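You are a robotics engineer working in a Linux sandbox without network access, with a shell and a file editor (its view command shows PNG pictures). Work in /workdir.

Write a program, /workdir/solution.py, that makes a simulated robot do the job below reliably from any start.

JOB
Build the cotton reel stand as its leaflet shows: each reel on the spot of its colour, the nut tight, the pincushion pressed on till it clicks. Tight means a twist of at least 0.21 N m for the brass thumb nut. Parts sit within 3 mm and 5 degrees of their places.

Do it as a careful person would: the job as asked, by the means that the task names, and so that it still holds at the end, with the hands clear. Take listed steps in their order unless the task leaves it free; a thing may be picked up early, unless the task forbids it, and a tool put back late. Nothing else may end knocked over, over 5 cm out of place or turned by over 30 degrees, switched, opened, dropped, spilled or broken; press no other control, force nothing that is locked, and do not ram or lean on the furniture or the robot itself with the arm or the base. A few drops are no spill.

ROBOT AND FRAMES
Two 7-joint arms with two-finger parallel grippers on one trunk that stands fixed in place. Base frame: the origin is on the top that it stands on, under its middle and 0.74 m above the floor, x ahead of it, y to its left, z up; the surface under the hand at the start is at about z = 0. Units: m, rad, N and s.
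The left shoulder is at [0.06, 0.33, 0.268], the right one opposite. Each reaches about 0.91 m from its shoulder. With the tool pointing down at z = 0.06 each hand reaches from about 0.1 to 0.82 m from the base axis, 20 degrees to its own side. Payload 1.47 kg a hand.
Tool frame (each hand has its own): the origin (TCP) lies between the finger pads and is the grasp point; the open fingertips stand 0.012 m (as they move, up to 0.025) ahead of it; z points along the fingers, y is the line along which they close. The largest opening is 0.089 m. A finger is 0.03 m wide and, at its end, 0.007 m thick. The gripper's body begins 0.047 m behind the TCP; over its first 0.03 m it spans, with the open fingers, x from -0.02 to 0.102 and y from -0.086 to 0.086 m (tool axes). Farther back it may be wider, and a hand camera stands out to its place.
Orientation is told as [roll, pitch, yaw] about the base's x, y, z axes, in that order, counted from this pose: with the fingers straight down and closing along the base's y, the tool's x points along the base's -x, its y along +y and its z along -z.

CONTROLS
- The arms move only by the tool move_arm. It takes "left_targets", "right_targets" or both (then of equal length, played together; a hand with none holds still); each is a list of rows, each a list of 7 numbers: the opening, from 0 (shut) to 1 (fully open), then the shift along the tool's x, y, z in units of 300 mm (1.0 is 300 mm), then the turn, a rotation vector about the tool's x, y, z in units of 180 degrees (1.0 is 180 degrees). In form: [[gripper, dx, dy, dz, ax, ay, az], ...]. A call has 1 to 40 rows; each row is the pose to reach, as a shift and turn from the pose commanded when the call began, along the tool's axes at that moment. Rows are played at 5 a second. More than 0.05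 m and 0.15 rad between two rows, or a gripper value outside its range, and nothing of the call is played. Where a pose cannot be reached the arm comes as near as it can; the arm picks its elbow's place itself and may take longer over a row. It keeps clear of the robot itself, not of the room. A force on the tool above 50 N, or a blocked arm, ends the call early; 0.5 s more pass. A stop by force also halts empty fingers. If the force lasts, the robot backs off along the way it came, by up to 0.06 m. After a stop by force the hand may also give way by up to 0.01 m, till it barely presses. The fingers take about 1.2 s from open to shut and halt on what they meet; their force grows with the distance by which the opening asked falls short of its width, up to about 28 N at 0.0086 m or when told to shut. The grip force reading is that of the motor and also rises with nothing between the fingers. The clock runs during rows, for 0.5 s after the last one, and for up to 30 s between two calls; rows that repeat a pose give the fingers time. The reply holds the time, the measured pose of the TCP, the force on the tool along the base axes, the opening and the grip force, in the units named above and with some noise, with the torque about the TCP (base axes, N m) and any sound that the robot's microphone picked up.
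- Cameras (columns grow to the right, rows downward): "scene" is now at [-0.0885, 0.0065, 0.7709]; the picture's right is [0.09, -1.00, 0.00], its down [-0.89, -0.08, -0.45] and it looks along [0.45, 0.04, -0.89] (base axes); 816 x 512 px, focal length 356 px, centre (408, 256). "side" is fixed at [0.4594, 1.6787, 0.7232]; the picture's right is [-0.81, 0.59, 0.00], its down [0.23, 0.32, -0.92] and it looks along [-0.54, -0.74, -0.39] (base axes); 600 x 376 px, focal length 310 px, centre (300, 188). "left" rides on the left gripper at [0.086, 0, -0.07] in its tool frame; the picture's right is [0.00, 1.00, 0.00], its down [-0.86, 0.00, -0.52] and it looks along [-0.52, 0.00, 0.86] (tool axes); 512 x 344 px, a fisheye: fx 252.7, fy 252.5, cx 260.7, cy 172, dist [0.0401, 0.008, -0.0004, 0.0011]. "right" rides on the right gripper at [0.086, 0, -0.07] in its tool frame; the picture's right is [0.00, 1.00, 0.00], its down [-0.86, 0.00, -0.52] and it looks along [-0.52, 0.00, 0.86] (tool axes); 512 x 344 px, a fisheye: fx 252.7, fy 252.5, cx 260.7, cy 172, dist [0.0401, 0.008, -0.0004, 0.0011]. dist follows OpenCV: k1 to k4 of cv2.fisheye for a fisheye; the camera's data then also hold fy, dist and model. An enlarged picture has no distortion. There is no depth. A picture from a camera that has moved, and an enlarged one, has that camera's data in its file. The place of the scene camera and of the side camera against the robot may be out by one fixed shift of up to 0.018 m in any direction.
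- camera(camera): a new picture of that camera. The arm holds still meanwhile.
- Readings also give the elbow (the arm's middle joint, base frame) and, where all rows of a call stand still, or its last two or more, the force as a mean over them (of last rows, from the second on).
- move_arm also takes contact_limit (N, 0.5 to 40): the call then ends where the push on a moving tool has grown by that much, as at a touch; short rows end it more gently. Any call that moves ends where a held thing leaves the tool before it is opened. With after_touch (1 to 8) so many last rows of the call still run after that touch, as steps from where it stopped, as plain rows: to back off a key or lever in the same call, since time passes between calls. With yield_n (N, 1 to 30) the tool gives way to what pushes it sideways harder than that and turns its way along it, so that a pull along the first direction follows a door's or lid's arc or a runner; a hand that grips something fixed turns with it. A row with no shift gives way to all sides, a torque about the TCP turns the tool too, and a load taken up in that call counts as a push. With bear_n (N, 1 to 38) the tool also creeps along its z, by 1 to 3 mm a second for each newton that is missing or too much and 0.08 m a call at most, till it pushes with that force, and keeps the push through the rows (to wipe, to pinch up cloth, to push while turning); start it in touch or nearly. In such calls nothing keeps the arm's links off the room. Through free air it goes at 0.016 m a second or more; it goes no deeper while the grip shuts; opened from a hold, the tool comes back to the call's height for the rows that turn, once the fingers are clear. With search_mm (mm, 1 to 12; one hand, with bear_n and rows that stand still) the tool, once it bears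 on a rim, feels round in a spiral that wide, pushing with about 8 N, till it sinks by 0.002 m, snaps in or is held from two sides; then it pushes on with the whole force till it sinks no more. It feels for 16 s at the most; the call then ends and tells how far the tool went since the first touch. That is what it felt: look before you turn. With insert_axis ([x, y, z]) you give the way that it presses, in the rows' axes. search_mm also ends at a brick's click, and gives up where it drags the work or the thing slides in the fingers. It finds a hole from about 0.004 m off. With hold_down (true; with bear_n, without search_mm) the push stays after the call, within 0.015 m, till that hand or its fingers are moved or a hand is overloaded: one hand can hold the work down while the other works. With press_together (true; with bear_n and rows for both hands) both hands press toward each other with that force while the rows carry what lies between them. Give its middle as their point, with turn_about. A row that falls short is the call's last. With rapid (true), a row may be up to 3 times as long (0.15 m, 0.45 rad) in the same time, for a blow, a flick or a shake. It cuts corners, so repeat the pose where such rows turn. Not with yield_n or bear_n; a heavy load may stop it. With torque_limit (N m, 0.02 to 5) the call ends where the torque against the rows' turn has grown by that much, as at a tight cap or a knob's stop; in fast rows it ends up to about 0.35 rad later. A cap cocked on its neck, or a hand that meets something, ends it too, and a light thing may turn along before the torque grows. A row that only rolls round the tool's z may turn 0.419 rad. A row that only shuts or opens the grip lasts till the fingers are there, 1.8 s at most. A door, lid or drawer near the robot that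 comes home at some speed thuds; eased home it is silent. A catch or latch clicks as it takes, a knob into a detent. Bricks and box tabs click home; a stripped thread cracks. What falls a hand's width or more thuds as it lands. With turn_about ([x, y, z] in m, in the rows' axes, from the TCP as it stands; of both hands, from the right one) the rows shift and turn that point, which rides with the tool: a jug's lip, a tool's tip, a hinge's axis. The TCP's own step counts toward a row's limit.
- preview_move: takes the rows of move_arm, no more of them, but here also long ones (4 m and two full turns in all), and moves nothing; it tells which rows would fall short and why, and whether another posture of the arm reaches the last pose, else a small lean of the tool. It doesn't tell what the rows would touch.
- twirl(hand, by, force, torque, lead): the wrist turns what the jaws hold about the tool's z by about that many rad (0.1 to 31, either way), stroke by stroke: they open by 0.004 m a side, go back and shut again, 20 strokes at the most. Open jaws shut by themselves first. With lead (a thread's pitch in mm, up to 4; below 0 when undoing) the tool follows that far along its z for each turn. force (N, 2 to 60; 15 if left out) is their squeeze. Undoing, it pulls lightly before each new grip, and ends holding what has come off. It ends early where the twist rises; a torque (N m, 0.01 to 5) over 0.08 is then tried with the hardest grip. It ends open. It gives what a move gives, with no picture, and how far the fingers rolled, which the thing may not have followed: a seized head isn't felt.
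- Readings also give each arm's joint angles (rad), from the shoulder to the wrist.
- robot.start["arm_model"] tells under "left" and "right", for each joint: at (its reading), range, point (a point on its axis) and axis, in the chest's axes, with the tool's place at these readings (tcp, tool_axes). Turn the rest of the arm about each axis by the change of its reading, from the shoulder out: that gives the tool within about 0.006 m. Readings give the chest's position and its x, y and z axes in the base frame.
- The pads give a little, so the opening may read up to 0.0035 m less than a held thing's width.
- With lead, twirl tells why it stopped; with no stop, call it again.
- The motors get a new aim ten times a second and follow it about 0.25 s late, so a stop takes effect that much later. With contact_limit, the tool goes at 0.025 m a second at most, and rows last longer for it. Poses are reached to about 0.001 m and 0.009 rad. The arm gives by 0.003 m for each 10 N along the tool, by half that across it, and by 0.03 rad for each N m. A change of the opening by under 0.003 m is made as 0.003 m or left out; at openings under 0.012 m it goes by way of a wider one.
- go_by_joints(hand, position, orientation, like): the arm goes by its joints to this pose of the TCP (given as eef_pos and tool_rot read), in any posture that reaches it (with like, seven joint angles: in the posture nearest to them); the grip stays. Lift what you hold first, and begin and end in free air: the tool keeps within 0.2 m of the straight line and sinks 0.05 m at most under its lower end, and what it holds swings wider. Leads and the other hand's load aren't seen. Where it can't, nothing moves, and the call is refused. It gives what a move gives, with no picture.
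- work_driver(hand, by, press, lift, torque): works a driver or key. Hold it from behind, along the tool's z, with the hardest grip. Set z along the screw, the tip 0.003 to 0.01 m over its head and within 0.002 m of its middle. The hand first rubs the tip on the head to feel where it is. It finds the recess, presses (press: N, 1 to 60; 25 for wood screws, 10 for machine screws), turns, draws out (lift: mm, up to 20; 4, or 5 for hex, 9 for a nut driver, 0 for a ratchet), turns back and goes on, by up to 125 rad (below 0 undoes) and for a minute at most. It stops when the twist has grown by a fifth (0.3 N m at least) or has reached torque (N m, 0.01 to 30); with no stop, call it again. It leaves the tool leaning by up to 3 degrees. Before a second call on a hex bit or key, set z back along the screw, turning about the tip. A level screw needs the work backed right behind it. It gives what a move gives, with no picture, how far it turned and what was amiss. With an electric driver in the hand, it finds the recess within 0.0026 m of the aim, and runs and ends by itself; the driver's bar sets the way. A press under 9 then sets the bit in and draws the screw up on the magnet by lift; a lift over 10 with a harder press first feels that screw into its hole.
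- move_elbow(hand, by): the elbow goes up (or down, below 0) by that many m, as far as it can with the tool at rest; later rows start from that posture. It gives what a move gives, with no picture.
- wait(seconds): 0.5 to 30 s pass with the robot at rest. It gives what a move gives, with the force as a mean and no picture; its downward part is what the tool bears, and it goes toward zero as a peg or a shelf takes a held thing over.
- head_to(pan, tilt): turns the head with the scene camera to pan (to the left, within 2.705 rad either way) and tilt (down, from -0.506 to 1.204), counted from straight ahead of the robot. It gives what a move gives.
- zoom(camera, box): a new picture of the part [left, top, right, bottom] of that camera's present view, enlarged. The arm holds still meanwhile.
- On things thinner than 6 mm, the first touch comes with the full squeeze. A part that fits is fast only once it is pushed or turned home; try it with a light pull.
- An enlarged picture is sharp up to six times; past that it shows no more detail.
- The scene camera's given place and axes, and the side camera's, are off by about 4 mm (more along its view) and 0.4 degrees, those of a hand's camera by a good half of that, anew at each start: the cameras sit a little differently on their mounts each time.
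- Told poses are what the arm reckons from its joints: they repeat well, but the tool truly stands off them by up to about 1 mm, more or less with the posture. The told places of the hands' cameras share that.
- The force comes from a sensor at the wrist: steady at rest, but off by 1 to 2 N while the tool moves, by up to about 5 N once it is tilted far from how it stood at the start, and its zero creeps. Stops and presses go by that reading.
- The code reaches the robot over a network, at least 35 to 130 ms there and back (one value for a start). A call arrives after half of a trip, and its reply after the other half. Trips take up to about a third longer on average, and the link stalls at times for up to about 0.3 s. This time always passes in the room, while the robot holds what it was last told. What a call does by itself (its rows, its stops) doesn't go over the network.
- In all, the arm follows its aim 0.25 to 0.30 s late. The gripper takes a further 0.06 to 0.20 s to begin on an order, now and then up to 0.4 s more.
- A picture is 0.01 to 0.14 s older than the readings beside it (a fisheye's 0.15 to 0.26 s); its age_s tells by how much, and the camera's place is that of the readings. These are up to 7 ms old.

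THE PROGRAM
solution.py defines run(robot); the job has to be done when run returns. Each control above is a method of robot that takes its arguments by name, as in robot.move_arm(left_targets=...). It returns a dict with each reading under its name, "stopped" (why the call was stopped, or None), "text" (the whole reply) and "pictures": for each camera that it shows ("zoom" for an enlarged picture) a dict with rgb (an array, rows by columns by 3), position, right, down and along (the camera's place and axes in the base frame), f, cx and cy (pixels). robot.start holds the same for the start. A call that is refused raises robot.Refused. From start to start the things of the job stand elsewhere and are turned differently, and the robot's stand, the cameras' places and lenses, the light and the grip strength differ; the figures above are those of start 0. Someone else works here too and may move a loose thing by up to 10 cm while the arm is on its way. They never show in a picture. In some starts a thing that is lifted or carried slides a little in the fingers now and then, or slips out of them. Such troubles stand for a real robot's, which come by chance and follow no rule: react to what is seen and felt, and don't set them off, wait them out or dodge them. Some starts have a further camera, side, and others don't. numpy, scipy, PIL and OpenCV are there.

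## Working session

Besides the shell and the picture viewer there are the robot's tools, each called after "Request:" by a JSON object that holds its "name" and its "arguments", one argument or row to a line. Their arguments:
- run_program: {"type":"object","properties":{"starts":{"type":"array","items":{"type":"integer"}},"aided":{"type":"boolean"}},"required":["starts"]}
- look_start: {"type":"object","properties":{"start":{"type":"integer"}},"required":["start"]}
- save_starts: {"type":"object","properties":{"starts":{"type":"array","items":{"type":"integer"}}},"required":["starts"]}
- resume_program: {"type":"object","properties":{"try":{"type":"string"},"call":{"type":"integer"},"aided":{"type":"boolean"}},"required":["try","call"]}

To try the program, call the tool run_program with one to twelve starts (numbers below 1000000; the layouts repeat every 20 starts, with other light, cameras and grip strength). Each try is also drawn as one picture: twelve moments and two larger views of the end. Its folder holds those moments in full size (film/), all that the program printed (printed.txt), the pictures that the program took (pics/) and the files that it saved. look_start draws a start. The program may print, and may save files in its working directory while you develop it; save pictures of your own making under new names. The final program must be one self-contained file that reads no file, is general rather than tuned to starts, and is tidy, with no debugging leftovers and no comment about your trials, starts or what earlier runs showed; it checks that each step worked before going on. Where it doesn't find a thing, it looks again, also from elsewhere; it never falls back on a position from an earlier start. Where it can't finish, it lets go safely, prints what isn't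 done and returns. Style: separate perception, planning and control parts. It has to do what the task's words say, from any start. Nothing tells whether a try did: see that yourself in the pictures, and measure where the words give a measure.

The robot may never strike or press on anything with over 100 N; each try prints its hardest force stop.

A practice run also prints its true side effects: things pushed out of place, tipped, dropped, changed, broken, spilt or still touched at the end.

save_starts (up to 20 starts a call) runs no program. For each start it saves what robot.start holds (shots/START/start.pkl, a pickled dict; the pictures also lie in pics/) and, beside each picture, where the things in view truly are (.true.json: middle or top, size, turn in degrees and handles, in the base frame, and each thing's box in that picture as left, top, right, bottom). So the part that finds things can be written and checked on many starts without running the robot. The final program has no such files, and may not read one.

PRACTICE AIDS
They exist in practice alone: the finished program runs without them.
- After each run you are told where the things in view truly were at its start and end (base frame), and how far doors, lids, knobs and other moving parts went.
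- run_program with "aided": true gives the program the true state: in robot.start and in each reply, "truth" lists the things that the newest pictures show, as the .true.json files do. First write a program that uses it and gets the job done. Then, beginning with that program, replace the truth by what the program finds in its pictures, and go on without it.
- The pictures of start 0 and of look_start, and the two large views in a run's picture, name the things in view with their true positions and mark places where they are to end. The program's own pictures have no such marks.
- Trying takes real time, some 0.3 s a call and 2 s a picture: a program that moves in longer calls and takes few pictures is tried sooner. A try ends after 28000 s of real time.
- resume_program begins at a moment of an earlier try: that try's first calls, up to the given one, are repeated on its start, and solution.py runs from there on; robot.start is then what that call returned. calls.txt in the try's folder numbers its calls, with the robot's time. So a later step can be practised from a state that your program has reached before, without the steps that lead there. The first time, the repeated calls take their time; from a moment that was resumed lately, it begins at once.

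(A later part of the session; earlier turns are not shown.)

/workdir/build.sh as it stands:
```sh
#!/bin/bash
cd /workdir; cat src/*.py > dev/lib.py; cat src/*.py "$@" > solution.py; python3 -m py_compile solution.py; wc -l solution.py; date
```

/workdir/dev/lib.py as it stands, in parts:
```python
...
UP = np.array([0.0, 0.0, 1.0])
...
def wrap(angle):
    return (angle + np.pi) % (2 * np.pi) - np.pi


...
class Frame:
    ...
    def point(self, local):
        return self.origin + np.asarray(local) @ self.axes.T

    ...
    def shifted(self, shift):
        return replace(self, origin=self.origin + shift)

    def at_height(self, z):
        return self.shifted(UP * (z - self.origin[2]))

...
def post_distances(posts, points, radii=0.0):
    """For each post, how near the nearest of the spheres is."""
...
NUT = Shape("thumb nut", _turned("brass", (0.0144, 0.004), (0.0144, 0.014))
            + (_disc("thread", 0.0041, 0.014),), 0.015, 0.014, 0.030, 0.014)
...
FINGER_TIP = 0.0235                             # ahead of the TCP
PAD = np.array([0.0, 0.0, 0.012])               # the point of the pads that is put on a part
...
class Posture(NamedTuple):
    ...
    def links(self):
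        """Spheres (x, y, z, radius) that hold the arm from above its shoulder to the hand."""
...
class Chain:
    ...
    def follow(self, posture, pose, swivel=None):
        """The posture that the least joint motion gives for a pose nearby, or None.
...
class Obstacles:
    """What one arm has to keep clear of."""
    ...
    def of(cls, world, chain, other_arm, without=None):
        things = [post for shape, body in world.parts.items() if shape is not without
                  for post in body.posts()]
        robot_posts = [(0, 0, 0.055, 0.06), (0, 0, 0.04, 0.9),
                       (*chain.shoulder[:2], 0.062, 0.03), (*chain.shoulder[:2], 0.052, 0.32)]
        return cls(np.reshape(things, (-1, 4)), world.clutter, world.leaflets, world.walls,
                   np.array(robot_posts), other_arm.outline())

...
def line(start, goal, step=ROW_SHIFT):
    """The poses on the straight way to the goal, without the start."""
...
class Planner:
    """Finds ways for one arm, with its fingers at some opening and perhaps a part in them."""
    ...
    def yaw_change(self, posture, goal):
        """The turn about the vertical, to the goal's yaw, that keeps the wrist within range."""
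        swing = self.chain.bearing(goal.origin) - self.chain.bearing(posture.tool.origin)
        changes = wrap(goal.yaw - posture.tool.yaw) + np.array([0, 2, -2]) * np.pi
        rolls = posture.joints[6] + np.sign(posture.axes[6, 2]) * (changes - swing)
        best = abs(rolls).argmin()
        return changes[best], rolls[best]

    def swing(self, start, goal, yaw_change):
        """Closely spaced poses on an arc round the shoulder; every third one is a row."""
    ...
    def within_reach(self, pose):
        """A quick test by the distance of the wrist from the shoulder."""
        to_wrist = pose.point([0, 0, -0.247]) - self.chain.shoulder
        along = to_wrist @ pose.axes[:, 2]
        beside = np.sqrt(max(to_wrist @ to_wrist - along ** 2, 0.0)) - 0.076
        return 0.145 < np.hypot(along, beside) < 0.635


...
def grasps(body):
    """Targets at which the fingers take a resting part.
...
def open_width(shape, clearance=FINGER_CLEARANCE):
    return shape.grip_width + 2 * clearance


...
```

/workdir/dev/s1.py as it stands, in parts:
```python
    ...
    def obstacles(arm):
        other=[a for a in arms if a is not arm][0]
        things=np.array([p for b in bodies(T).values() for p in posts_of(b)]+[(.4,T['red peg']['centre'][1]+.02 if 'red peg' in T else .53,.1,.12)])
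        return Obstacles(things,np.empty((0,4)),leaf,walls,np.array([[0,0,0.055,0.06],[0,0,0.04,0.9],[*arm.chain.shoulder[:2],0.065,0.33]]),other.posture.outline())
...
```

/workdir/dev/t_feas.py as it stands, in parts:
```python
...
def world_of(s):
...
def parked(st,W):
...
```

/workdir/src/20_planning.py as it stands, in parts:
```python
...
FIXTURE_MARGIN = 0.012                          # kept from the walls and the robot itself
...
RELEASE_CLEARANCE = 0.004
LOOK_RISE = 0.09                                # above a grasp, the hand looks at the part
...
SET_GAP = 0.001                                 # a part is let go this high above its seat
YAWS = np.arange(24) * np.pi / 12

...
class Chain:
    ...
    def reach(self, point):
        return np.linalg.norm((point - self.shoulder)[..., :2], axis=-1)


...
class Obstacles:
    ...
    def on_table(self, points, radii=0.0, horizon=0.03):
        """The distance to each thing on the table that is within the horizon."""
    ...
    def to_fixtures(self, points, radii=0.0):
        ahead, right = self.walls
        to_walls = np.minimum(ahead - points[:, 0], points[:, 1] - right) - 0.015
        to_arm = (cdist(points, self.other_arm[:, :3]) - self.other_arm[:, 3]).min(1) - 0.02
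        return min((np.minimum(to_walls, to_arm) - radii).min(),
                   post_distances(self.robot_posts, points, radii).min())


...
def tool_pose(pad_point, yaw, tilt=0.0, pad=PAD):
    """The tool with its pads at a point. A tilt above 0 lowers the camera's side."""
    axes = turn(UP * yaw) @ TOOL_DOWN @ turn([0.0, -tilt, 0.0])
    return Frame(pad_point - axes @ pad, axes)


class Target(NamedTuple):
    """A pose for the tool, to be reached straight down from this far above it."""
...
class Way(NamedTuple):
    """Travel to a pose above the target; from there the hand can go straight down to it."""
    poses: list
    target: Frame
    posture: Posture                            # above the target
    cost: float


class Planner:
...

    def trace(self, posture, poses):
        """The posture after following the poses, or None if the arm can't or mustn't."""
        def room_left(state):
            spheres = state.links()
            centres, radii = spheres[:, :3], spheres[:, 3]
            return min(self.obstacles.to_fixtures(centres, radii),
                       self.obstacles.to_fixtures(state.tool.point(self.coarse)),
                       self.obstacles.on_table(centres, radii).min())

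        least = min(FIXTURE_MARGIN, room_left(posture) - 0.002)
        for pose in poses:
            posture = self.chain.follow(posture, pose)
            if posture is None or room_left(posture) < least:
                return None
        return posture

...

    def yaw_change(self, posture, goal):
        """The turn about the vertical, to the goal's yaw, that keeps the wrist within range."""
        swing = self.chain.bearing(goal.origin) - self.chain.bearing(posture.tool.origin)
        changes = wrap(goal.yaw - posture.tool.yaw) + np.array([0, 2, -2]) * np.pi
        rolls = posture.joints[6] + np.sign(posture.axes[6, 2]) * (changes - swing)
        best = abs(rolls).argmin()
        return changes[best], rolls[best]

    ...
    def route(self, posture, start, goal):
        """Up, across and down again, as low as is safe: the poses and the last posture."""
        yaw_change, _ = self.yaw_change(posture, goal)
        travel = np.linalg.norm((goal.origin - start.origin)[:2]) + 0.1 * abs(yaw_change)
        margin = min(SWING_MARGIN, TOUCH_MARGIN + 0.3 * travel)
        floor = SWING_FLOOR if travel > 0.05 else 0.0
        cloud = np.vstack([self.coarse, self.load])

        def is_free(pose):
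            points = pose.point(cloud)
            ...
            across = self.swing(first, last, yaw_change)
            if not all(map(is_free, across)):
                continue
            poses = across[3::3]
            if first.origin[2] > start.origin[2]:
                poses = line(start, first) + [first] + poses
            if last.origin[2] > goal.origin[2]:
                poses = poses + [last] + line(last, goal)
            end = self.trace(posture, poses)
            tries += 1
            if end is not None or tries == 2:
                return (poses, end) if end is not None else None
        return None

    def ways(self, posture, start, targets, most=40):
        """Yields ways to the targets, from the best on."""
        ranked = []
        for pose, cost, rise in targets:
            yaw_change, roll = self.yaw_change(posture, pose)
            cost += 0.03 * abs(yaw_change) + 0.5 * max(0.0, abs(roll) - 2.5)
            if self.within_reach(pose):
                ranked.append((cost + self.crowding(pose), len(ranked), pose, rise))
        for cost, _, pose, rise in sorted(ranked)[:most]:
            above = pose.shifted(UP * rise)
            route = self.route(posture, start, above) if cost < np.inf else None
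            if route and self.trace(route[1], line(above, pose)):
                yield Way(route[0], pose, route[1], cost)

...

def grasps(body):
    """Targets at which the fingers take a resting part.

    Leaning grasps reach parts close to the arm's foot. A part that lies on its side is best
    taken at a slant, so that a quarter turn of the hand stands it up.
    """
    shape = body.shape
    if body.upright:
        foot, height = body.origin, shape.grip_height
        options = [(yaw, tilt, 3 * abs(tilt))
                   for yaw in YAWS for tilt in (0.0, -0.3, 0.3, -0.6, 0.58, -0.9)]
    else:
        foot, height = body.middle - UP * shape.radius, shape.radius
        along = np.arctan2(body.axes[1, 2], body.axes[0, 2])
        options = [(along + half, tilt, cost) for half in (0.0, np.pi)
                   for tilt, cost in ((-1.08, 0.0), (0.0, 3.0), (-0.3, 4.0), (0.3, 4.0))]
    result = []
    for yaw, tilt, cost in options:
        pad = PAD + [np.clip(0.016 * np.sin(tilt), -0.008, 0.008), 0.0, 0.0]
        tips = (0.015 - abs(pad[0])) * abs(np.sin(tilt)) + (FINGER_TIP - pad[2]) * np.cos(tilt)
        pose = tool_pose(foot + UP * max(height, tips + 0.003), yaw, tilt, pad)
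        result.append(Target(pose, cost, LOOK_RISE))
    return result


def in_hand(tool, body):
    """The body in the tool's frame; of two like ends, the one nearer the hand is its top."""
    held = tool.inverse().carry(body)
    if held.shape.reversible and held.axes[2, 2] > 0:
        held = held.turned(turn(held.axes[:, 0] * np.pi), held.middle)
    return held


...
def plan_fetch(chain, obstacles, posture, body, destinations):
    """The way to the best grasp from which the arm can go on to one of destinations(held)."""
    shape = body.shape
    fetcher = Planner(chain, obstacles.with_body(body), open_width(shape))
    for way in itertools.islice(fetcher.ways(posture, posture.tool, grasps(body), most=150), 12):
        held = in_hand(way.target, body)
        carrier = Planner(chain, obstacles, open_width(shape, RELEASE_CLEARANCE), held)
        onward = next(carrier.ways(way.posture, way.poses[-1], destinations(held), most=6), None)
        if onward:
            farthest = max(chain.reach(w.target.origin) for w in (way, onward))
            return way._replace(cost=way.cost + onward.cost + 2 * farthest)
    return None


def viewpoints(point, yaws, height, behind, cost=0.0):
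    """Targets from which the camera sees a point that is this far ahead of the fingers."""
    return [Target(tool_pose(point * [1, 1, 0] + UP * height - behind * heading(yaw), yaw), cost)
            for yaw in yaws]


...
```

Request:
{"name": "run_program", "arguments": {
  "starts": [19],
  "aided": true
}}

```text
start 19: the program ran to its end; ended at 39 s after 162 calls; force stops 0; side effects: none; picture: runs/012_start19/film.png
truly, at the start (base frame, m): reel stand base middle [0.355, 0.011, 0.09], turned -85.0 degrees; red cotton reel middle [0.196, -0.042, 0.023], turned -165.0 degrees; orange cotton reel middle [0.258, 0.414, 0.023], turned 74.0 degrees; yellow cotton reel middle [0.379, 0.157, 0.023], turned 65.0 degrees; green cotton reel middle [0.393, 0.236, 0.023], turned 70.0 degrees; blue cotton reel middle [0.309, 0.184, 0.023], turned 41.0 degrees; purple cotton reel middle [0.135, 0.246, 0.023], turned -130.0 degrees; small white cotton reel middle [0.38, -0.419, 0.016], turned 134.0 degrees; small black cotton reel middle [0.322, -0.131, 0.016], turned 6.0 degrees; small pink cotton reel middle [0.149, 0.039, 0.016], turned 126.0 degrees; turned column middle [0.28, 0.287, 0.04], turned -129.0 degrees; upper tier middle [0.364, -0.245, 0.022], turned 118.0 degrees; brass thumb nut middle [0.042, -0.224, 0.007], turned 60.0 degrees; pincushion middle [0.242, -0.379, 0.019], turned 116.0 degrees; reel stand leaflet middle [0.577, 0.01, 0.133], turned -90.0 degrees; red peg middle [0.408, 0.53, 0.065], turned 90.0 degrees
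truly, at the end (base frame, m): reel stand base middle [0.355, 0.011, 0.09], turned -85.0 degrees; red cotton reel middle [0.196, -0.042, 0.023], turned -165.0 degrees; orange cotton reel middle [0.258, 0.414, 0.023], turned 74.0 degrees; yellow cotton reel middle [0.379, 0.157, 0.023], turned 65.0 degrees; green cotton reel middle [0.393, 0.236, 0.023], turned 70.0 degrees; blue cotton reel middle [0.309, 0.184, 0.023], turned 41.0 degrees; purple cotton reel middle [0.135, 0.246, 0.023], turned -130.0 degrees; small white cotton reel middle [0.38, -0.419, 0.016], turned 134.0 degrees; small black cotton reel middle [0.322, -0.131, 0.016], turned 6.0 degrees; small pink cotton reel middle [0.149, 0.039, 0.016], turned 126.0 degrees; turned column middle [0.28, 0.287, 0.04], turned -129.0 degrees; upper tier middle [0.364, -0.245, 0.022], turned 118.0 degrees; brass thumb nut middle [0.042, -0.224, 0.007], turned 60.0 degrees; pincushion middle [0.242, -0.379, 0.019], turned 116.0 degrees; red peg middle [0.351, 0.53, 0.065], turned 90.0 degrees; red peg middle [0.351, 0.59, 0.065], turned 90.0 degrees
0.48 [-0.005 -0.524  0.002  1.742  0.003  1.922 -1.571]
flip [-0.007 -0.524  0.003  1.742  0.003  1.922 -1.573] 0.8999999999999986 (np.float64(0.0003741657386773826), np.float64(0.0037767073733506766))
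```

```bash
cd /workdir; python3 - <<'EOF'
import pickle,numpy as np,re,collections
out=pickle.load(open('runs/012_start19/prev.pkl','rb'))
G=collections.defaultdict(list)
for side,name,tilt,yaw,n,r in out:
    t=r if isinstance(r,str) else r['text']
    G[re.sub(r'-?\d+(\.\d+)?','#',t)[:330]].append((side[0],name[:3],round(tilt,1),round(np.degrees(yaw)),t))
for k,v in G.items():
    print(len(v),v[0][4][:420]); print('    ',' '.join(f'{a}{b}{c}/{d}' for a,b,c,d,_ in v)[:500])
EOF
ls runs/012_start19/pics
```

```text
16 right hand would fall short: row 16, 17, 18, 19, 20, 21, 22, 23 (row 16: the arm would meet the robot's body; short by 0.017 m and 0.052 rad; no clear posture reaches the last pose from here)
     rthu-0.0/0 rthu-0.3/0 rthu0.3/0 rthu-0.6/0 rthu0.6/0 rthu-0.9/0 rthu0.6/15 rthu0.6/135 rthu0.6/150 rthu-0.6/165 rthu0.6/165 rthu-0.0/180 rthu-0.3/180 rthu-0.6/-45 rthu-0.6/-30 rthu-0.6/-15
4 right hand would fall short: row 17, 18, 19, 20, 21, 22, 23 (row 17: the arm would meet the robot's body; short by 0.025 m and 0.105 rad; no clear posture reaches the last pose from here)
     rthu-0.6/15 rthu-0.0/60 rthu0.3/180 rthu0.6/180
4 right hand would fall short: row 19, 20, 21, 22, 23 (row 19: the arm would meet the robot's body; short by 0.03 m and 0.0 rad; no clear posture reaches the last pose from here; it does with the tool turned by [-0.314, 0.297, 0.297] rad about the base axes)
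     rthu-0.9/15 rthu-0.6/30 rthu-0.6/90 rthu0.6/-150
20 right hand would fall short: row 15, 16, 17, 18, 19, 20, 21, 22, 23 (row 15: the arm would meet the robot's body; short by 0.009 m and 0.035 rad; no clear posture reaches the last pose from here)
     rthu0.6/30 rthu0.6/45 rthu0.6/60 rthu0.3/120 rthu0.6/120 rthu-0.9/165 rthu-0.6/180 rthu-0.9/180 rthu-0.6/-165 rthu-0.9/-165 rthu-0.6/-150 rthu-0.6/-135 rthu-0.6/-120 rthu-0.6/-90 rthu-0.6/-75 rthu-0.6/-60 rthu-0.9/-60 rthu-0.9/-45 rthu-0.9/-30 rthu-0.9/-15
1 right hand would fall short: row 22, 23 (row 22: the arm would meet the robot's body; short by 0.033 m and 0.0 rad; another posture of the arm reaches the last pose)
     rthu-0.9/30
6 right hand would fall short: row 21, 22, 23 (row 21: the arm would meet the robot's body; short by 0.006 m and 0.0 rad; another posture of the arm reaches the last pose)
     rthu-0.6/45 rthu-0.9/135 rthu-0.9/150 rthu0.6/-135 rthu0.6/-60 rthu0.6/-45
8 every row is in reach
     rthu-0.9/45 rthu-0.9/60 rthu-0.9/75 rthu0.6/-120 rthu0.6/-105 rthu0.6/-90 rthu0.6/-75 rthu0.3/-60
5 right hand would fall short: row 19, 20, 21, 22, 23, 24 (row 19: the arm would meet the robot's body; short by 0.011 m and 0.07 rad; no clear posture reaches the last pose from here; it does with the tool turned by [-0.122, -0.209, 0.07] rad about the base axes)
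     rthu-0.3/60 rthu-0.6/105 rthu-0.9/105 rthu-0.0/-120 rthu-0.0/-60
5 right hand would fall short: row 17, 18, 19, 20, 21, 22, 23, 24 (row 17: the arm would meet the robot's body; short by 0.024 m and 0.14 rad; no clear posture reaches the last pose from here; it does with the tool turned by [-0.506, -0.122, -0.105] rad about the base axes)
     rthu0.3/60 rthu-0.0/120 rthu-0.3/120 rthu-0.3/-120 rthu-0.3/-60
1 right hand would fall short: row 21 (row 21: the arm would meet the robot's body; short by 0.01 m and 0.0 rad; another posture of the arm reaches the last pose)
     rthu-0.6/60
1 right hand would fall short: row 25, 26, 27 (row 25: the arm would meet the robot's body; short by 0.011 m and 0.0 rad; no clear posture reaches the last pose from here; it does with the tool turned by [-0.052, -0.209, 0.14] rad about the base axes)
     rthu-0.6/75
6 right hand would fall short: row 17, 18, 19, 20, 21, 22, 23, 24, 25, 26 (row 17: the arm would meet the robot's body; short by 0.023 m and 0.14 rad; no clear posture reaches the last pose from here)
     rthu0.6/75 rthu0.6/105 rthu-0.9/-150 rthu-0.9/-105 rthu-0.9/-90 rthu-0.9/-75
1 right hand would fall short: row 17, 18, 19, 20, 21, 22, 23, 24, 25, 26, 27, 28 (row 17: the arm would meet the robot's body; short by 0.018 m and 0.105 rad; no clear posture reaches the last pose from here)
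     rthu0.6/90
1 right hand would fall short: row 29 (row 29: joint 1, 7 at its end (1 is at the shoulder); short by 0.034 m and 0.0 rad; another posture of the arm reaches the last pose)
     rthu-0.9/90
1 right hand would fall short: row 17, 23, 24, 25 (row 17: the arm would meet the robot's body; short by 0.018 m and 0.105 rad; no clear posture reaches the last pose from here; it does with the tool turned by [-0.087, -0.227, 0.105] rad about the base axes)
     rthu-0.6/120
1 right hand would fall short: row 17, 20, 21, 22, 23, 24, 25 (row 17: the arm would meet the robot's body; short by 0.024 m and 0.14 rad; another posture of the arm reaches the last pose)
     rthu-0.9/120
2 right hand would fall short: row 15, 21, 22, 23 (row 15: the arm would meet the robot's body; short by 0.015 m and 0.087 rad; another posture of the arm reaches the last pose)
     rthu-0.6/135 rthu0.6/-30
1 right hand would fall short: row 15, 16, 17, 18, 19, 20, 21, 22, 23 (row 15: the arm would meet the robot's body; short by 0.009 m and 0.035 rad; another posture of the arm reaches the last pose)
     rthu-0.6/150
1 right hand would fall short: row 18, 19, 20, 21, 22, 23 (row 18: the arm would meet the robot's body; short by 0.024 m and 0.087 rad; no clear posture reaches the last pose from here)
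     rthu0.6/-165
2 right hand would fall short: row 13, 14, 15, 16, 17, 18, 19, 20, 21, 22, 23 (row 13: the arm would meet the robot's body; short by 0.014 m and 0.035 rad; no clear posture reaches the last pose from here)
     rthu-0.9/-135 rthu-0.9/-120
1 right hand would fall short: row 22, 23 (row 22: the arm would meet the robot's body; short by 0.033 m and 0.0 rad; no clear posture reaches the last pose from here; it does with the tool turned by [0.07, -0.244, 0.052] rad about the base axes)
     rthu0.3/-120
1 right hand would fall short: row 15, 16, 17, 18, 19, 20, 21, 22, 23 (row 15: the arm can't take that pose from this posture; short by 0.018 m and 0.017 rad; no clear posture reaches the last pose from here)
     rthu-0.6/-105
1 right hand would fall short: row 18, 21, 22, 23 (row 18: the arm would meet the robot's body; short by 0.006 m and 0.017 rad; no clear posture reaches the last pose from here)
     rthu0.6/-15
1 left hand would fall short: row 28, 29, 30, 31, 32, 33, 34, 35, 36, 37 (row 28: the arm would meet the other arm; short by 0.027 m and 0.035 rad; no clear posture reaches the last pose from here)
     lthu-0.0/0
5 left hand would fall short: row 29, 30, 31, 32, 33, 34, 35, 36, 37 (row 29: the arm would meet the other arm; short by 0.041 m and 0.052 rad; no clear posture reaches the last pose from here)
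     lthu-0.3/0 lthu-0.0/90 lthu0.3/90 lthu-0.0/180 lthu0.3/180
1 left hand would fall short: row 27, 28, 29, 30, 31, 32, 33, 34, 35, 36, 37 (row 27: the arm would meet the other arm; short by 0.004 m and 0.0 rad; no clear posture reaches the last pose from here)
     lthu0.3/0
7 left hand would fall short: row 28, 29, 30, 31, 32, 33, 34, 35, 36, 37 (row 28: the arm would meet the other arm; short by 0.034 m and 0.017 rad; no clear posture reaches the last pose from here; it does with the tool turned by [-0.524, 0.0, 0.0] rad about the base axes)
     lthu-0.0/45 lthu-0.3/45 lthu-0.0/135 lthu-0.3/135 lthu0.3/135 lthu-0.3/-135 lthu-0.3/-90
1 left hand would fall short: row 27, 28, 29, 30, 31, 32, 33, 34, 35, 36, 37 (row 27: the arm would meet the other arm; short by 0.017 m and 0.017 rad; no clear posture reaches the last pose from here; it does with the tool turned by [-0.506, 0.017, -0.105] rad about the base axes)
     lthu0.3/45
5 left hand would fall short: row 29, 30, 31, 32, 33, 34, 35, 36, 37 (row 29: the arm would meet the other arm; short by 0.005 m and 0.0 rad; no clear posture reaches the last pose from here; it does with the tool turned by [-0.367, -0.349, 0.105] rad about the base axes)
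     lthu-0.3/90 lthu0.3/-135 lthu-0.0/-90 lthu-0.0/-45 lthu-0.3/-45
1 left hand would fall short: row 29, 30, 31, 32, 33, 34, 35, 36, 37 (row 29: the arm would meet the robot's body; short by 0.04 m and 0.052 rad; no clear posture reaches the last pose from here)
     lthu-0.3/180
1 left hand would fall short: row 29, 30, 31, 32, 33, 34, 35, 36, 37 (row 29: the arm would meet the robot's body; short by 0.029 m and 0.052 rad; no clear posture reaches the last pose from here; it does with the tool turned by [-0.524, 0.0, 0.0] rad about the base axes)
     lthu-0.0/-135
1 left hand would fall short: row 29, 30, 31, 32, 33, 34, 35, 36, 37 (row 29: the arm would meet the other arm; short by 0.015 m and 0.035 rad; another posture of the arm reaches the last pose)
     lthu0.3/-90
1 left hand would fall short: row 28, 29, 30, 31, 32, 33, 34, 35, 36, 37 (row 28: the arm would meet the other arm; short by 0.009 m and 0.017 rad; another posture of the arm reaches the last pose)
     lthu0.3/-45
3 right hand would fall short: row 29, 30, 31, 32, 33, 34, 35, 36 (row 29: the arm would meet the other arm; short by 0.01 m and 0.017 rad; no clear posture reaches the last pose from here)
     rpur-0.0/0 rpur0.3/0 rpur0.3/-45
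9 right hand would fall short: row 30, 31, 32, 33, 34, 35, 36 (row 30: the arm would meet the other arm; short by 0.017 m and 0.017 rad; no clear posture reaches the last pose from here)
     rpur-0.3/0 rpur-0.0/45 rpur0.3/45 rpur-0.3/135 rpur-0.3/180 rpur-0.0/-135 rpur-0.3/-135 rpur0.3/-135 rpur-0.0/-45
3 right hand would fall short: row 31, 32, 33, 34, 35, 36 (row 31: the arm would meet the other arm; short by 0.035 m and 0.07 rad; no clear posture reaches the last pose from here)
     rpur-0.3/45 rpur-0.0/180 rpur0.3/180
4 right hand would fall short: row 31, 32, 33, 34, 35, 36 (row 31: the arm would meet the other arm; short by 0.039 m and 0.087 rad; no clear posture reaches the last pose from here; it does with the tool turned by [0.0, 0.524, 0.0] rad about the base axes)
     rpur-0.0/90 rpur0.3/90 rpur-0.0/135 rpur-0.3/-90
4 right hand would fall short: row 30, 31, 32, 33, 34, 35, 36 (row 30: the arm would meet the other arm; short by 0.007 m and 0.017 rad; no clear posture reaches the last pose from here; it does with the tool turned by [0.367, 0.349, -0.105] rad about the base axes)
     rpur-0.3/90 rpur-0.0/-90 rpur0.3/-90 rpur-0.3/-45
1 right hand would fall short: row 31, 32, 33, 34, 35, 36 (row 31: the arm would meet the other arm; short by 0.015 m and 0.035 rad; another posture of the arm reaches the last pose)
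     rpur0.3/135
000_left.json
000_left.png
000_right.json
000_right.png
000_scene.json
000_scene.png
000_side.json
000_side.png
002_scene.json
002_scene.png
010_scene.json
010_scene.png
011_zoom.json
011_zoom.png
168_scene.json
168_scene.png
```

```bash
cd /workdir/dev; cat > t_self.py <<'EOF'
from t_feas import *
out=pickle.load(open('../runs/012_start19/prev.pkl','rb'))
st,W=world_of(19); ch,po=parked(st,W)
P=Planner(ch['right'],Obstacles.of(W,ch['right'],po['left']),open_width(NUT)); O=P.obstacles
G=grasps(W.parts[NUT])
for side,name,tilt,yaw,n,r in out:
    if side!='right' or name!='thumb nut': continue
    t=min(G,key=lambda t:abs(-np.arcsin(t.pose.axes[2,0])-tilt)+abs(wrap(t.pose.yaw-yaw)))
    txt=r if isinstance(r,str) else r['text']
    p=po['right']; f=t.pose.at_height(.2); yc,_=P.yaw_change(p,f); m=np.full((2,4),1.0)
    for pose in P.swing(p.tool,f,yc)[3::3]+line(f,t.pose):
        p=P.chain.follow(p,pose)
        if p is None: break
        sp=p.links(); m=np.minimum(m,[post_distances(O.robot_posts,p.tool.point(P.fine)),post_distances(O.robot_posts,sp[2:,:3],sp[2:,3])])
    if p is not None or 'every' in txt: print('OK ' if 'every' in txt else 'no ',round(tilt,1),round(np.degrees(yaw)),p is not None,P.within_reach(t.pose),np.round(m*1000).astype(int).ravel(),txt[29:60] if 'every' not in txt else '')
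EOF
python3 t_self.py
```

```text
OK  -0.9 45 False True [244 141 229  60 368 114 358 145] 
OK  -0.9 60 False True [308 191 276  84 436 116 411 170] 
OK  -0.9 75 False True [335 210 295  95 440 117 432 171] 
OK  0.6 -120 False True [106  76  80  17 140 -20 168  86] 
OK  0.6 -105 False True [115  59 114  21 179 -37 185  93] 
OK  0.6 -90 False True [109  37 117  28 199 -35 175  97] 
OK  0.6 -75 False True [141  31 149  30 238 -25 188  97] 
OK  0.3 -60 False False [192  44 167  27 262  27 197  70] 
```

View /workdir/runs/012_start19/pics/011_zoom.png

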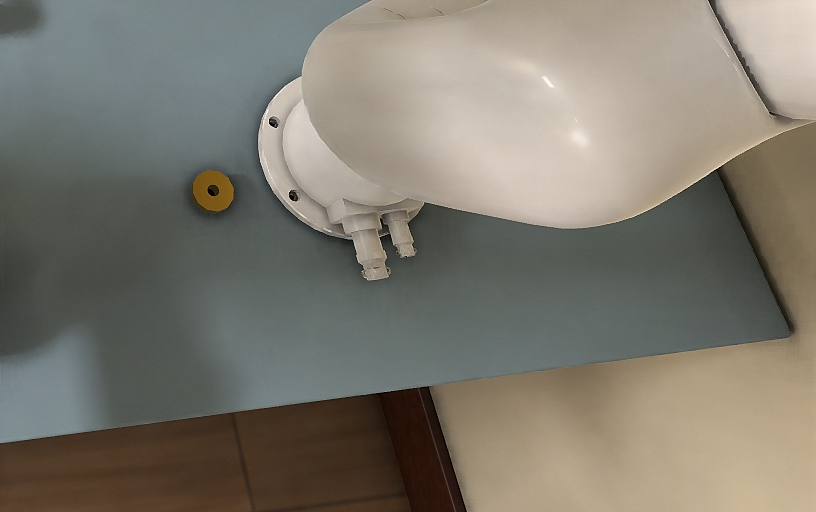

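```bash
cd /workdir/dev; cat > t_self.py <<'EOF'
from t_feas import *
out=pickle.load(open('../runs/012_start19/prev.pkl','rb'))
st,W=world_of(19); ch,po=parked(st,W); print(po['right'].joints,po['right'].tool.yaw)
P=Planner(ch['right'],Obstacles.of(W,ch['right'],po['left']),open_width(NUT)); O=P.obstacles
G=grasps(W.parts[NUT]); P.chain.low-=1; P.chain.high+=1
for side,name,tilt,yaw,n,r in out:
    if side!='right' or name!='thumb nut': continue
    t=min(G,key=lambda t:abs(-np.arcsin(t.pose.axes[2,0])-tilt)+abs(wrap(t.pose.yaw-yaw)))
    txt=r if isinstance(r,str) else r['text']
    if 'every' not in txt and 'another' not in txt: continue
    p=po['right']; f=t.pose.at_height(.2); yc,_=P.yaw_change(p,f); m=np.full((2,4),1.0); J=[]
    poses=P.swing(p.tool,f,yc)[3::3]+line(f,t.pose)
    for pose in poses:
        p=P.chain.follow(p,pose)
        if p is None: break
        J.append(p.joints)
        sp=p.links(); m=np.minimum(m,[post_distances(O.robot_posts,p.tool.point(P.fine)),post_distances(O.robot_posts,sp[2:,:3],sp[2:,3])])
    print('OK ' if 'every' in txt else 'no ',round(tilt,1),round(np.degrees(yaw)),len(J),len(poses),np.round(m[:,[1,3]]*1000).astype(int).ravel(),np.round(J[-1],2),'maxJ4',np.round(np.max(J,0)[3],2),txt[29:45] if 'every' not in txt else '')
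EOF
python3 t_self.py
```

```text
[-0.7001 -0.5232  0.      1.7426 -0.      1.9222 -2.2708] -1.570796416726489
no  -0.9 30 23 23 [101  16  88  81] [ 0.04  0.04  0.93  2.9   0.36  1.09 -3.  ] maxJ4 2.9 row 22, 23 (row 
no  -0.6 45 23 23 [95 16 52 43] [ 0.33 -0.6   1.13  3.03  0.82  1.24 -3.32] maxJ4 3.03 row 21, 22, 23 (
OK  -0.9 45 24 24 [89 17 53 96] [ 0.09  0.13  1.02  2.84  0.2   1.1  -2.95] maxJ4 2.84 
no  -0.6 60 25 25 [77  6 33 55] [ 0.39 -0.58  1.2   2.99  0.76  1.22 -3.41] maxJ4 2.99 row 21 (row 21: 
OK  -0.9 60 25 25 [ 66  19   6 106] [ 0.14  0.23  1.1   2.8   0.01  1.12 -2.88] maxJ4 2.8 
OK  -0.9 75 27 27 [ 40  24 -30 113] [ 0.19  0.36  1.18  2.76 -0.2   1.17 -2.78] maxJ4 2.76 
no  -0.9 90 28 29 [ 33  31 -39 117] [ 0.15 -0.05  1.5   2.74  0.09  1.3  -3.16] maxJ4 2.74 row 29 (row 29: 
no  -0.9 120 21 25 [ 33  25 -34  15] [-1.03 -2.91  0.1   2.43  0.19  2.72  0.14] maxJ4 2.66 row 17, 20, 21, 
no  -0.6 135 20 23 [ 68   3 -29  13] [-0.95 -2.93 -0.    2.61  0.33  2.85  0.18] maxJ4 2.64 row 15, 21, 22, 
no  -0.9 135 20 24 [ 53  19 -21  10] [-0.99 -2.94 -0.06  2.46  0.27  2.71  0.14] maxJ4 2.7 row 15, 22, 23 (
no  -0.6 150 20 23 [ 90   8 -17   3] [-0.92 -2.96 -0.14  2.66  0.41  2.83  0.17] maxJ4 2.67 row 15, 16, 17, 
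no  -0.9 150 19 23 [80 12 -8 -3] [-0.96 -2.97 -0.22  2.52  0.35  2.69  0.15] maxJ4 2.73 row 15, 22, 23 (
no  0.6 -135 23 23 [ 92  15 -11  68] [ 0.1  -2.17  1.65  2.91  1.33  2.63 -0.77] maxJ4 2.91 row 21, 22, 23 (
OK  0.6 -120 23 23 [ 76  17 -20  83] [ 0.2  -2.17  1.65  2.87  1.29  2.57 -0.91] maxJ4 2.87 
OK  0.6 -105 23 23 [ 59  21 -37  92] [ 0.33 -2.19  1.66  2.84  1.26  2.53 -1.05] maxJ4 2.84 
OK  0.6 -90 23 23 [ 37  28 -35  90] [ 0.48 -2.22  1.67  2.82  1.25  2.51 -1.17] maxJ4 2.82 
OK  0.6 -75 23 23 [ 31  30 -25  78] [ 0.65 -2.27  1.71  2.82  1.25  2.49 -1.3 ] maxJ4 2.82 
OK  0.3 -60 23 23 [ 44  20  27 -44] [ 1.39 -2.67  2.14  3.1   1.59  2.84 -1.21] maxJ4 3.1 
no  0.6 -60 23 23 [ 31  23 -13  61] [ 0.85 -2.33  1.76  2.83  1.26  2.5  -1.42] maxJ4 2.83 row 21, 22, 23 (
no  0.6 -45 23 23 [36 18  2 38] [ 1.1  -2.41  1.84  2.86  1.28  2.52 -1.53] maxJ4 2.86 row 21, 22, 23 (
no  0.6 -30 23 23 [47 16 19 12] [ 1.4  -2.49  1.98  2.9   1.32  2.56 -1.62] maxJ4 2.9 row 18, 21, 22, 
```

```bash
cd /workdir; python3 - <<'EOF'
p='src/20_planning.py'; s=open(p).read()
a=s.index('    def trace(self, posture, poses):'); b=s.index('    def yaw_change(')
s=s[:a]+'''    def trace(self, posture, poses, swivel=np.inf):
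        """The steps along the poses and the last posture, or None if the arm can't or mustn't.

        A step is a pose, or a posture that brings back an elbow which has drifted aside by
        more than the swivel.
        """
        least, steps = min(FIXTURE_MARGIN, self.room_left(posture) - 0.002), []
        for pose in poses:
            posture = self.chain.follow(posture, pose)
            if posture is None or self.room_left(posture) < least:
                return None
            steps.append(pose)
            level = self.level_elbow(posture) if abs(posture.joints[2]) > swivel else None
            if level:
                posture = level
                steps.append(level)
        return steps, posture

    def room_left(self, posture):
        spheres = posture.links()
        centres, radii = spheres[:, :3], spheres[:, 3]
        return min(self.obstacles.to_fixtures(centres, radii),
                   self.obstacles.to_fixtures(posture.tool.point(self.coarse)),
                   self.obstacles.on_table(centres, radii).min())

    def level_elbow(self, posture):
        """The posture for the same pose with the arm in one upright plane, or None."""
        points = posture.tool.point(np.vstack([self.coarse, self.load]))
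        if min(points[:, 2].min(), self.obstacles.on_table(points).min()) < 0.029:
            return None
        for swivel in np.linspace(posture.joints[2], 0.0, 9)[1:]:
            posture = self.chain.follow(posture, posture.tool, swivel)
            if posture is None or self.room_left(posture) < FIXTURE_MARGIN:
                return None
        return posture

'''+s[b:]
s=s.replace('''as low as is safe: the poses and the last posture."""''','''as low as is safe: the steps and the last posture."""''')
s=s.replace('''            end = self.trace(posture, poses)
            tries += 1
            if end is not None or tries == 2:
                return (poses, end) if end is not None else None
''','''            traced = self.trace(posture, poses, MOST_SWIVEL)
            tries += 1
            if traced or tries == 2:
                return traced
''')
s=s.replace('''    poses: list
    target: Frame
    posture: Posture                            # above the target
''','''    steps: list
    above: Frame
    target: Frame
    posture: Posture                            # above the target
''')
s=s.replace("yield Way(route[0], pose, route[1], cost)","yield Way(route[0], above, pose, route[1], cost)")
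s=s.replace("carrier.ways(way.posture, way.poses[-1],","carrier.ways(way.posture, way.above,")
s=s.replace("YAWS = np","MOST_SWIVEL = 0.45                              # of the third joint\nYAWS = np",1)
open(p,'w').write(s)
EOF
./build.sh; cd dev; export OMP_NUM_THREADS=1 OPENBLAS_NUM_THREADS=1; (timeout 570 python3 t_feas.py 2 3 4 1 12 & timeout 570 python3 t_feas.py 19 10 15 17 18; wait)
```

```text
1479 solution.py
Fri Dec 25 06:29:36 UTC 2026
19 col:L2.1 red:R1.4 ora:L2.7/t-0.3 yel:L1.5 gre:L1.3 blu:L1.3 pur:l3.4/t-0.6 tie:R2.5 swh:R1.8 sbl:R1.9 spi:L1.8 nut:RELAY[] pin:R2.2/t0.3 30
10 col:r2.3 red:RELAY['l', 'r'] ora:r1.7 yel:r1.6 gre:R1.2 blu:R2.1 pur:RELAY['l', 'r'] tie:r2.0 swh:r3.6/t-0.6 sbl:r1.9 spi:r2.1 nut:r1.3 pin:r1.4 34
2 col:l2.1 red:L1.5 ora:l4.1/t-0.6 yel:l3.3/t-0.6 gre:L1.3 blu:R1.5 pur:L2.8/t0.3 tie:R2.2 swh:R1.8 sbl:L1.7 spi:r3.4/t-0.3 nut:R1.5 pin:R1.3 65
3 col:l3.4/t-0.6 red:L1.6 ora:R1.7 yel:L2.5/t-0.3 gre:L1.4 blu:L1.5 pur:L2.6/t-0.3 tie:R2.2 swh:R2.9/t0.3 sbl:RELAY[] spi:L1.7 nut:R2.3/t0.3 pin:R1.3 51
15 col:l2.2 red:L1.7 ora:L1.6 yel:L1.5 gre:L1.5 blu:l2.7/t0.3 pur:l1.9 tie:R3.6/t-0.3 swh:r2.0 sbl:l3.0/t-0.3 spi:R1.8 nut:R1.6 pin:r1.6 68
4 col:L2.4 red:L1.8 ora:R1.5 yel:L1.6 gre:l2.6/t-0.3 blu:R1.5 pur:R1.6 tie:R2.2 swh:r3.0/t-0.3 sbl:R1.7 spi:R1.6 nut:r1.4 pin:R1.2 50
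17 col:L2.1 red:L1.3 ora:l1.7 yel:L1.4 gre:L1.8 blu:R1.6 pur:L1.7 tie:r3.7/t-0.3 swh:L1.7 sbl:L1.8 spi:L1.9 nut:r1.6 pin:R1.4 57
18 col:l2.3 red:L2.2/t0.3 ora:L1.3 yel:L1.4 gre:L1.9 blu:L1.6 pur:L1.6 tie:R2.3 swh:r3.2/t-0.3 sbl:R1.8 spi:R2.0 nut:L1.4 pin:R1.4 38
1 col:R2.3 red:R1.6 ora:R1.9 yel:R1.7 gre:R1.8 blu:L1.7 pur:R2.5/t0.3 tie:R1.9 swh:RELAY['r'] sbl:R3.0/t0.3 spi:r2.9/t0.3 nut:R1.3 pin:r1.1 63
12 col:L1.9 red:L2.1/t-0.3 ora:l1.3 yel:L1.3 gre:L1.6 blu:L1.5 pur:L2.5/t-0.3 tie:r3.5/t-0.3 swh:R1.8 sbl:R1.6 spi:R1.7 nut:R1.4 pin:R1.1 63
```

```bash
cd /workdir; python3 - <<'EOF'
p='src/20_planning.py'; s=open(p).read()
a=s.index('def grasps(body):'); b=s.index('def in_hand(')
s=s[:a]+'''def grasps(body):
    """Yields groups of targets that take a resting part, from the best tilt on.

    Leaning grasps reach parts close to the arm's foot. A part that lies on its side is best
    taken at a slant, so that a quarter turn of the hand stands it up.
    """
    shape = body.shape
    if body.upright:
        foot, height, yaws = body.origin, shape.grip_height, YAWS
        tilts = (0.0, -0.3, 0.3, -0.6, 0.58, -0.9)
    else:
        foot, height = body.middle - UP * shape.radius, shape.radius
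        yaws = np.arctan2(body.axes[1, 2], body.axes[0, 2]) + np.array([0.0, np.pi])
        tilts = (-1.08, 0.0, -0.3, 0.3)
    for rank, tilt in enumerate(tilts):
        pad = PAD + [np.clip(0.016 * np.sin(tilt), -0.008, 0.008), 0.0, 0.0]
        tips = (0.015 - abs(pad[0])) * abs(np.sin(tilt)) + (FINGER_TIP - pad[2]) * np.cos(tilt)
        point = foot + UP * max(height, tips + 0.003)
        yield [Target(tool_pose(point, yaw, tilt, pad), np.sqrt(rank), LOOK_RISE) for yaw in yaws]


'''+s[b:]
a=s.index('    for way in itertools.islice(fetcher'); b=s.index('def viewpoints(')
s=s[:a]+'''    for group in grasps(body):
        for way in itertools.islice(fetcher.ways(posture, posture.tool, group),
                                    12 if shape.pins else 2):
            held = in_hand(way.target, body)
            carrier = Planner(chain, obstacles, open_width(shape, RELEASE_CLEARANCE), held)
            for onward in carrier.ways(way.posture, way.above, destinations(held), most=12):
                farthest = max(chain.reach(w.target.origin) for w in (way, onward))
                return way._replace(cost=way.cost + onward.cost + 2 * farthest)
    return None


'''+s[b:]
open(p,'w').write(s)
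EOF
./build.sh; cd dev; cat > t_self.py <<'EOF'
from t_feas import *
st,W=world_of(19); ch,po=parked(st,W)
P=Planner(ch['right'],Obstacles.of(W,ch['right'],po['left']),open_width(NUT)); O=P.obstacles
for g in grasps(W.parts[NUT]):
  for t in g:
    if not P.within_reach(t.pose): continue
    tilt=-np.arcsin(t.pose.axes[2,0]); pts=t.pose.point(P.coarse)
    hd=post_distances(O.robot_posts,pts)
    if hd.min()<.005: continue
    p=po['right']; f=t.pose.shifted(UP*.09); yc,roll=P.yaw_change(p,f); poses=P.swing(p.tool,f,yc)[3::3]+line(f,t.pose); m=1; n=0
    for pose in poses:
        q=P.chain.follow(p,pose)
        if q is None: break
        p=q; n+=1; m=min(m,P.room_left(p))
        if abs(p.joints[2])>.45: p=P.level_elbow(p) or p
    print(round(tilt,1),round(np.degrees(t.pose.yaw)),np.round(hd*1000).astype(int),n,len(poses),round(m,3),np.round(p.joints,2),round(roll,2))
EOF
python3 t_self.py
```

```text
1476 solution.py
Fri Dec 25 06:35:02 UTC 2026
-0.6 45 [ 89 100   6  16] 14 22 0.03 [ 0.12 -0.98  0.45  2.71  0.44  1.81 -3.  ] -2.19
-0.6 60 [86 77  7  6] 12 23 0.03 [-0.02 -0.9   0.36  2.55  0.34  1.82 -2.96] -2.45
-0.6 150 [90 91  6 14] 11 22 -0.008 [-0.75 -1.94  0.31  2.76  0.71  2.07 -0.77] 2.26
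0.6 -135 [ 90 100   6  15] 22 22 0.006 [ 1.09 -0.37  0.21  3.09  0.41  0.99  0.16] 0.95
0.6 -120 [78 78  7 17] 22 22 0.007 [ 1.24 -0.32  0.19  3.05  0.3   0.98  0.11] 0.69
0.6 -105 [44 59 11 21] 22 22 0.011 [ 1.33 -0.29  0.22  3.02  0.22  0.98  0.04] 0.43
0.6 -90 [25 40 18 28] 22 22 0.008 [ 1.35 -0.28  0.35  3.01  0.17  0.99 -0.05] 0.17
0.6 -75 [24 39 20 30] 22 22 0.001 [ 0.73 -0.63  1.3   2.97  0.63  1.15 -0.55] -0.09
0.6 -60 [34 49 13 23] 22 22 -0.002 [ 1.92 -0.27 -0.    3.02 -0.12  0.97 -0.08] -0.36
0.6 -45 [63 71  8 18] 22 22 -0.023 [ 1.07 -0.67  1.29  3.02  0.56  1.08 -0.72] -0.62
0.6 -30 [92 92  6 16] 22 22 -0.047 [ 1.24 -0.78  1.35  3.05  0.64  1.1  -0.89] -0.88
-0.9 30 [ 87 101  10  16] 21 22 0.016 [ 0.81 -0.13  0.16  2.91  0.38  1.24 -3.  ] -1.96
-0.9 45 [75 89  7 17] 13 22 0.03 [-0.   -0.73  0.42  2.59  0.4   1.86 -2.96] -2.22
-0.9 60 [59 66  9 19] 12 23 0.03 [-0.05 -0.71  0.36  2.48  0.33  1.87 -2.97] -2.47
-0.9 75 [41 40 14 24] 12 25 0.03 [-0.08 -0.69  0.33  2.41  0.28  1.88 -2.99] -2.73
-0.9 90 [34 39 21 31] 11 27 0.03 [-0.15 -0.67  0.26  2.31  0.24  1.89 -2.96] -2.98
-0.9 105 [34 42 23 33] 11 25 -0.032 [-0.89 -1.9   0.29  2.72  0.74  1.97 -0.66] 3.05
-0.9 120 [39 35 16 26] 10 23 -0.022 [-0.85 -1.86  0.27  2.74  0.74  1.96 -0.77] 2.8
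-0.9 135 [50 53 10 20] 10 22 -0.011 [-0.82 -1.94  0.25  2.78  0.75  1.99 -0.79] 2.55
-0.9 150 [74 87  7 17] 10 22 -0.001 [-0.79 -1.88  0.23  2.79  0.75  1.98 -0.92] 2.29
-0.9 165 [81 95  9 17] 10 22 0.009 [-0.76 -1.82  0.21  2.79  0.74  1.97 -1.04] 2.04
```

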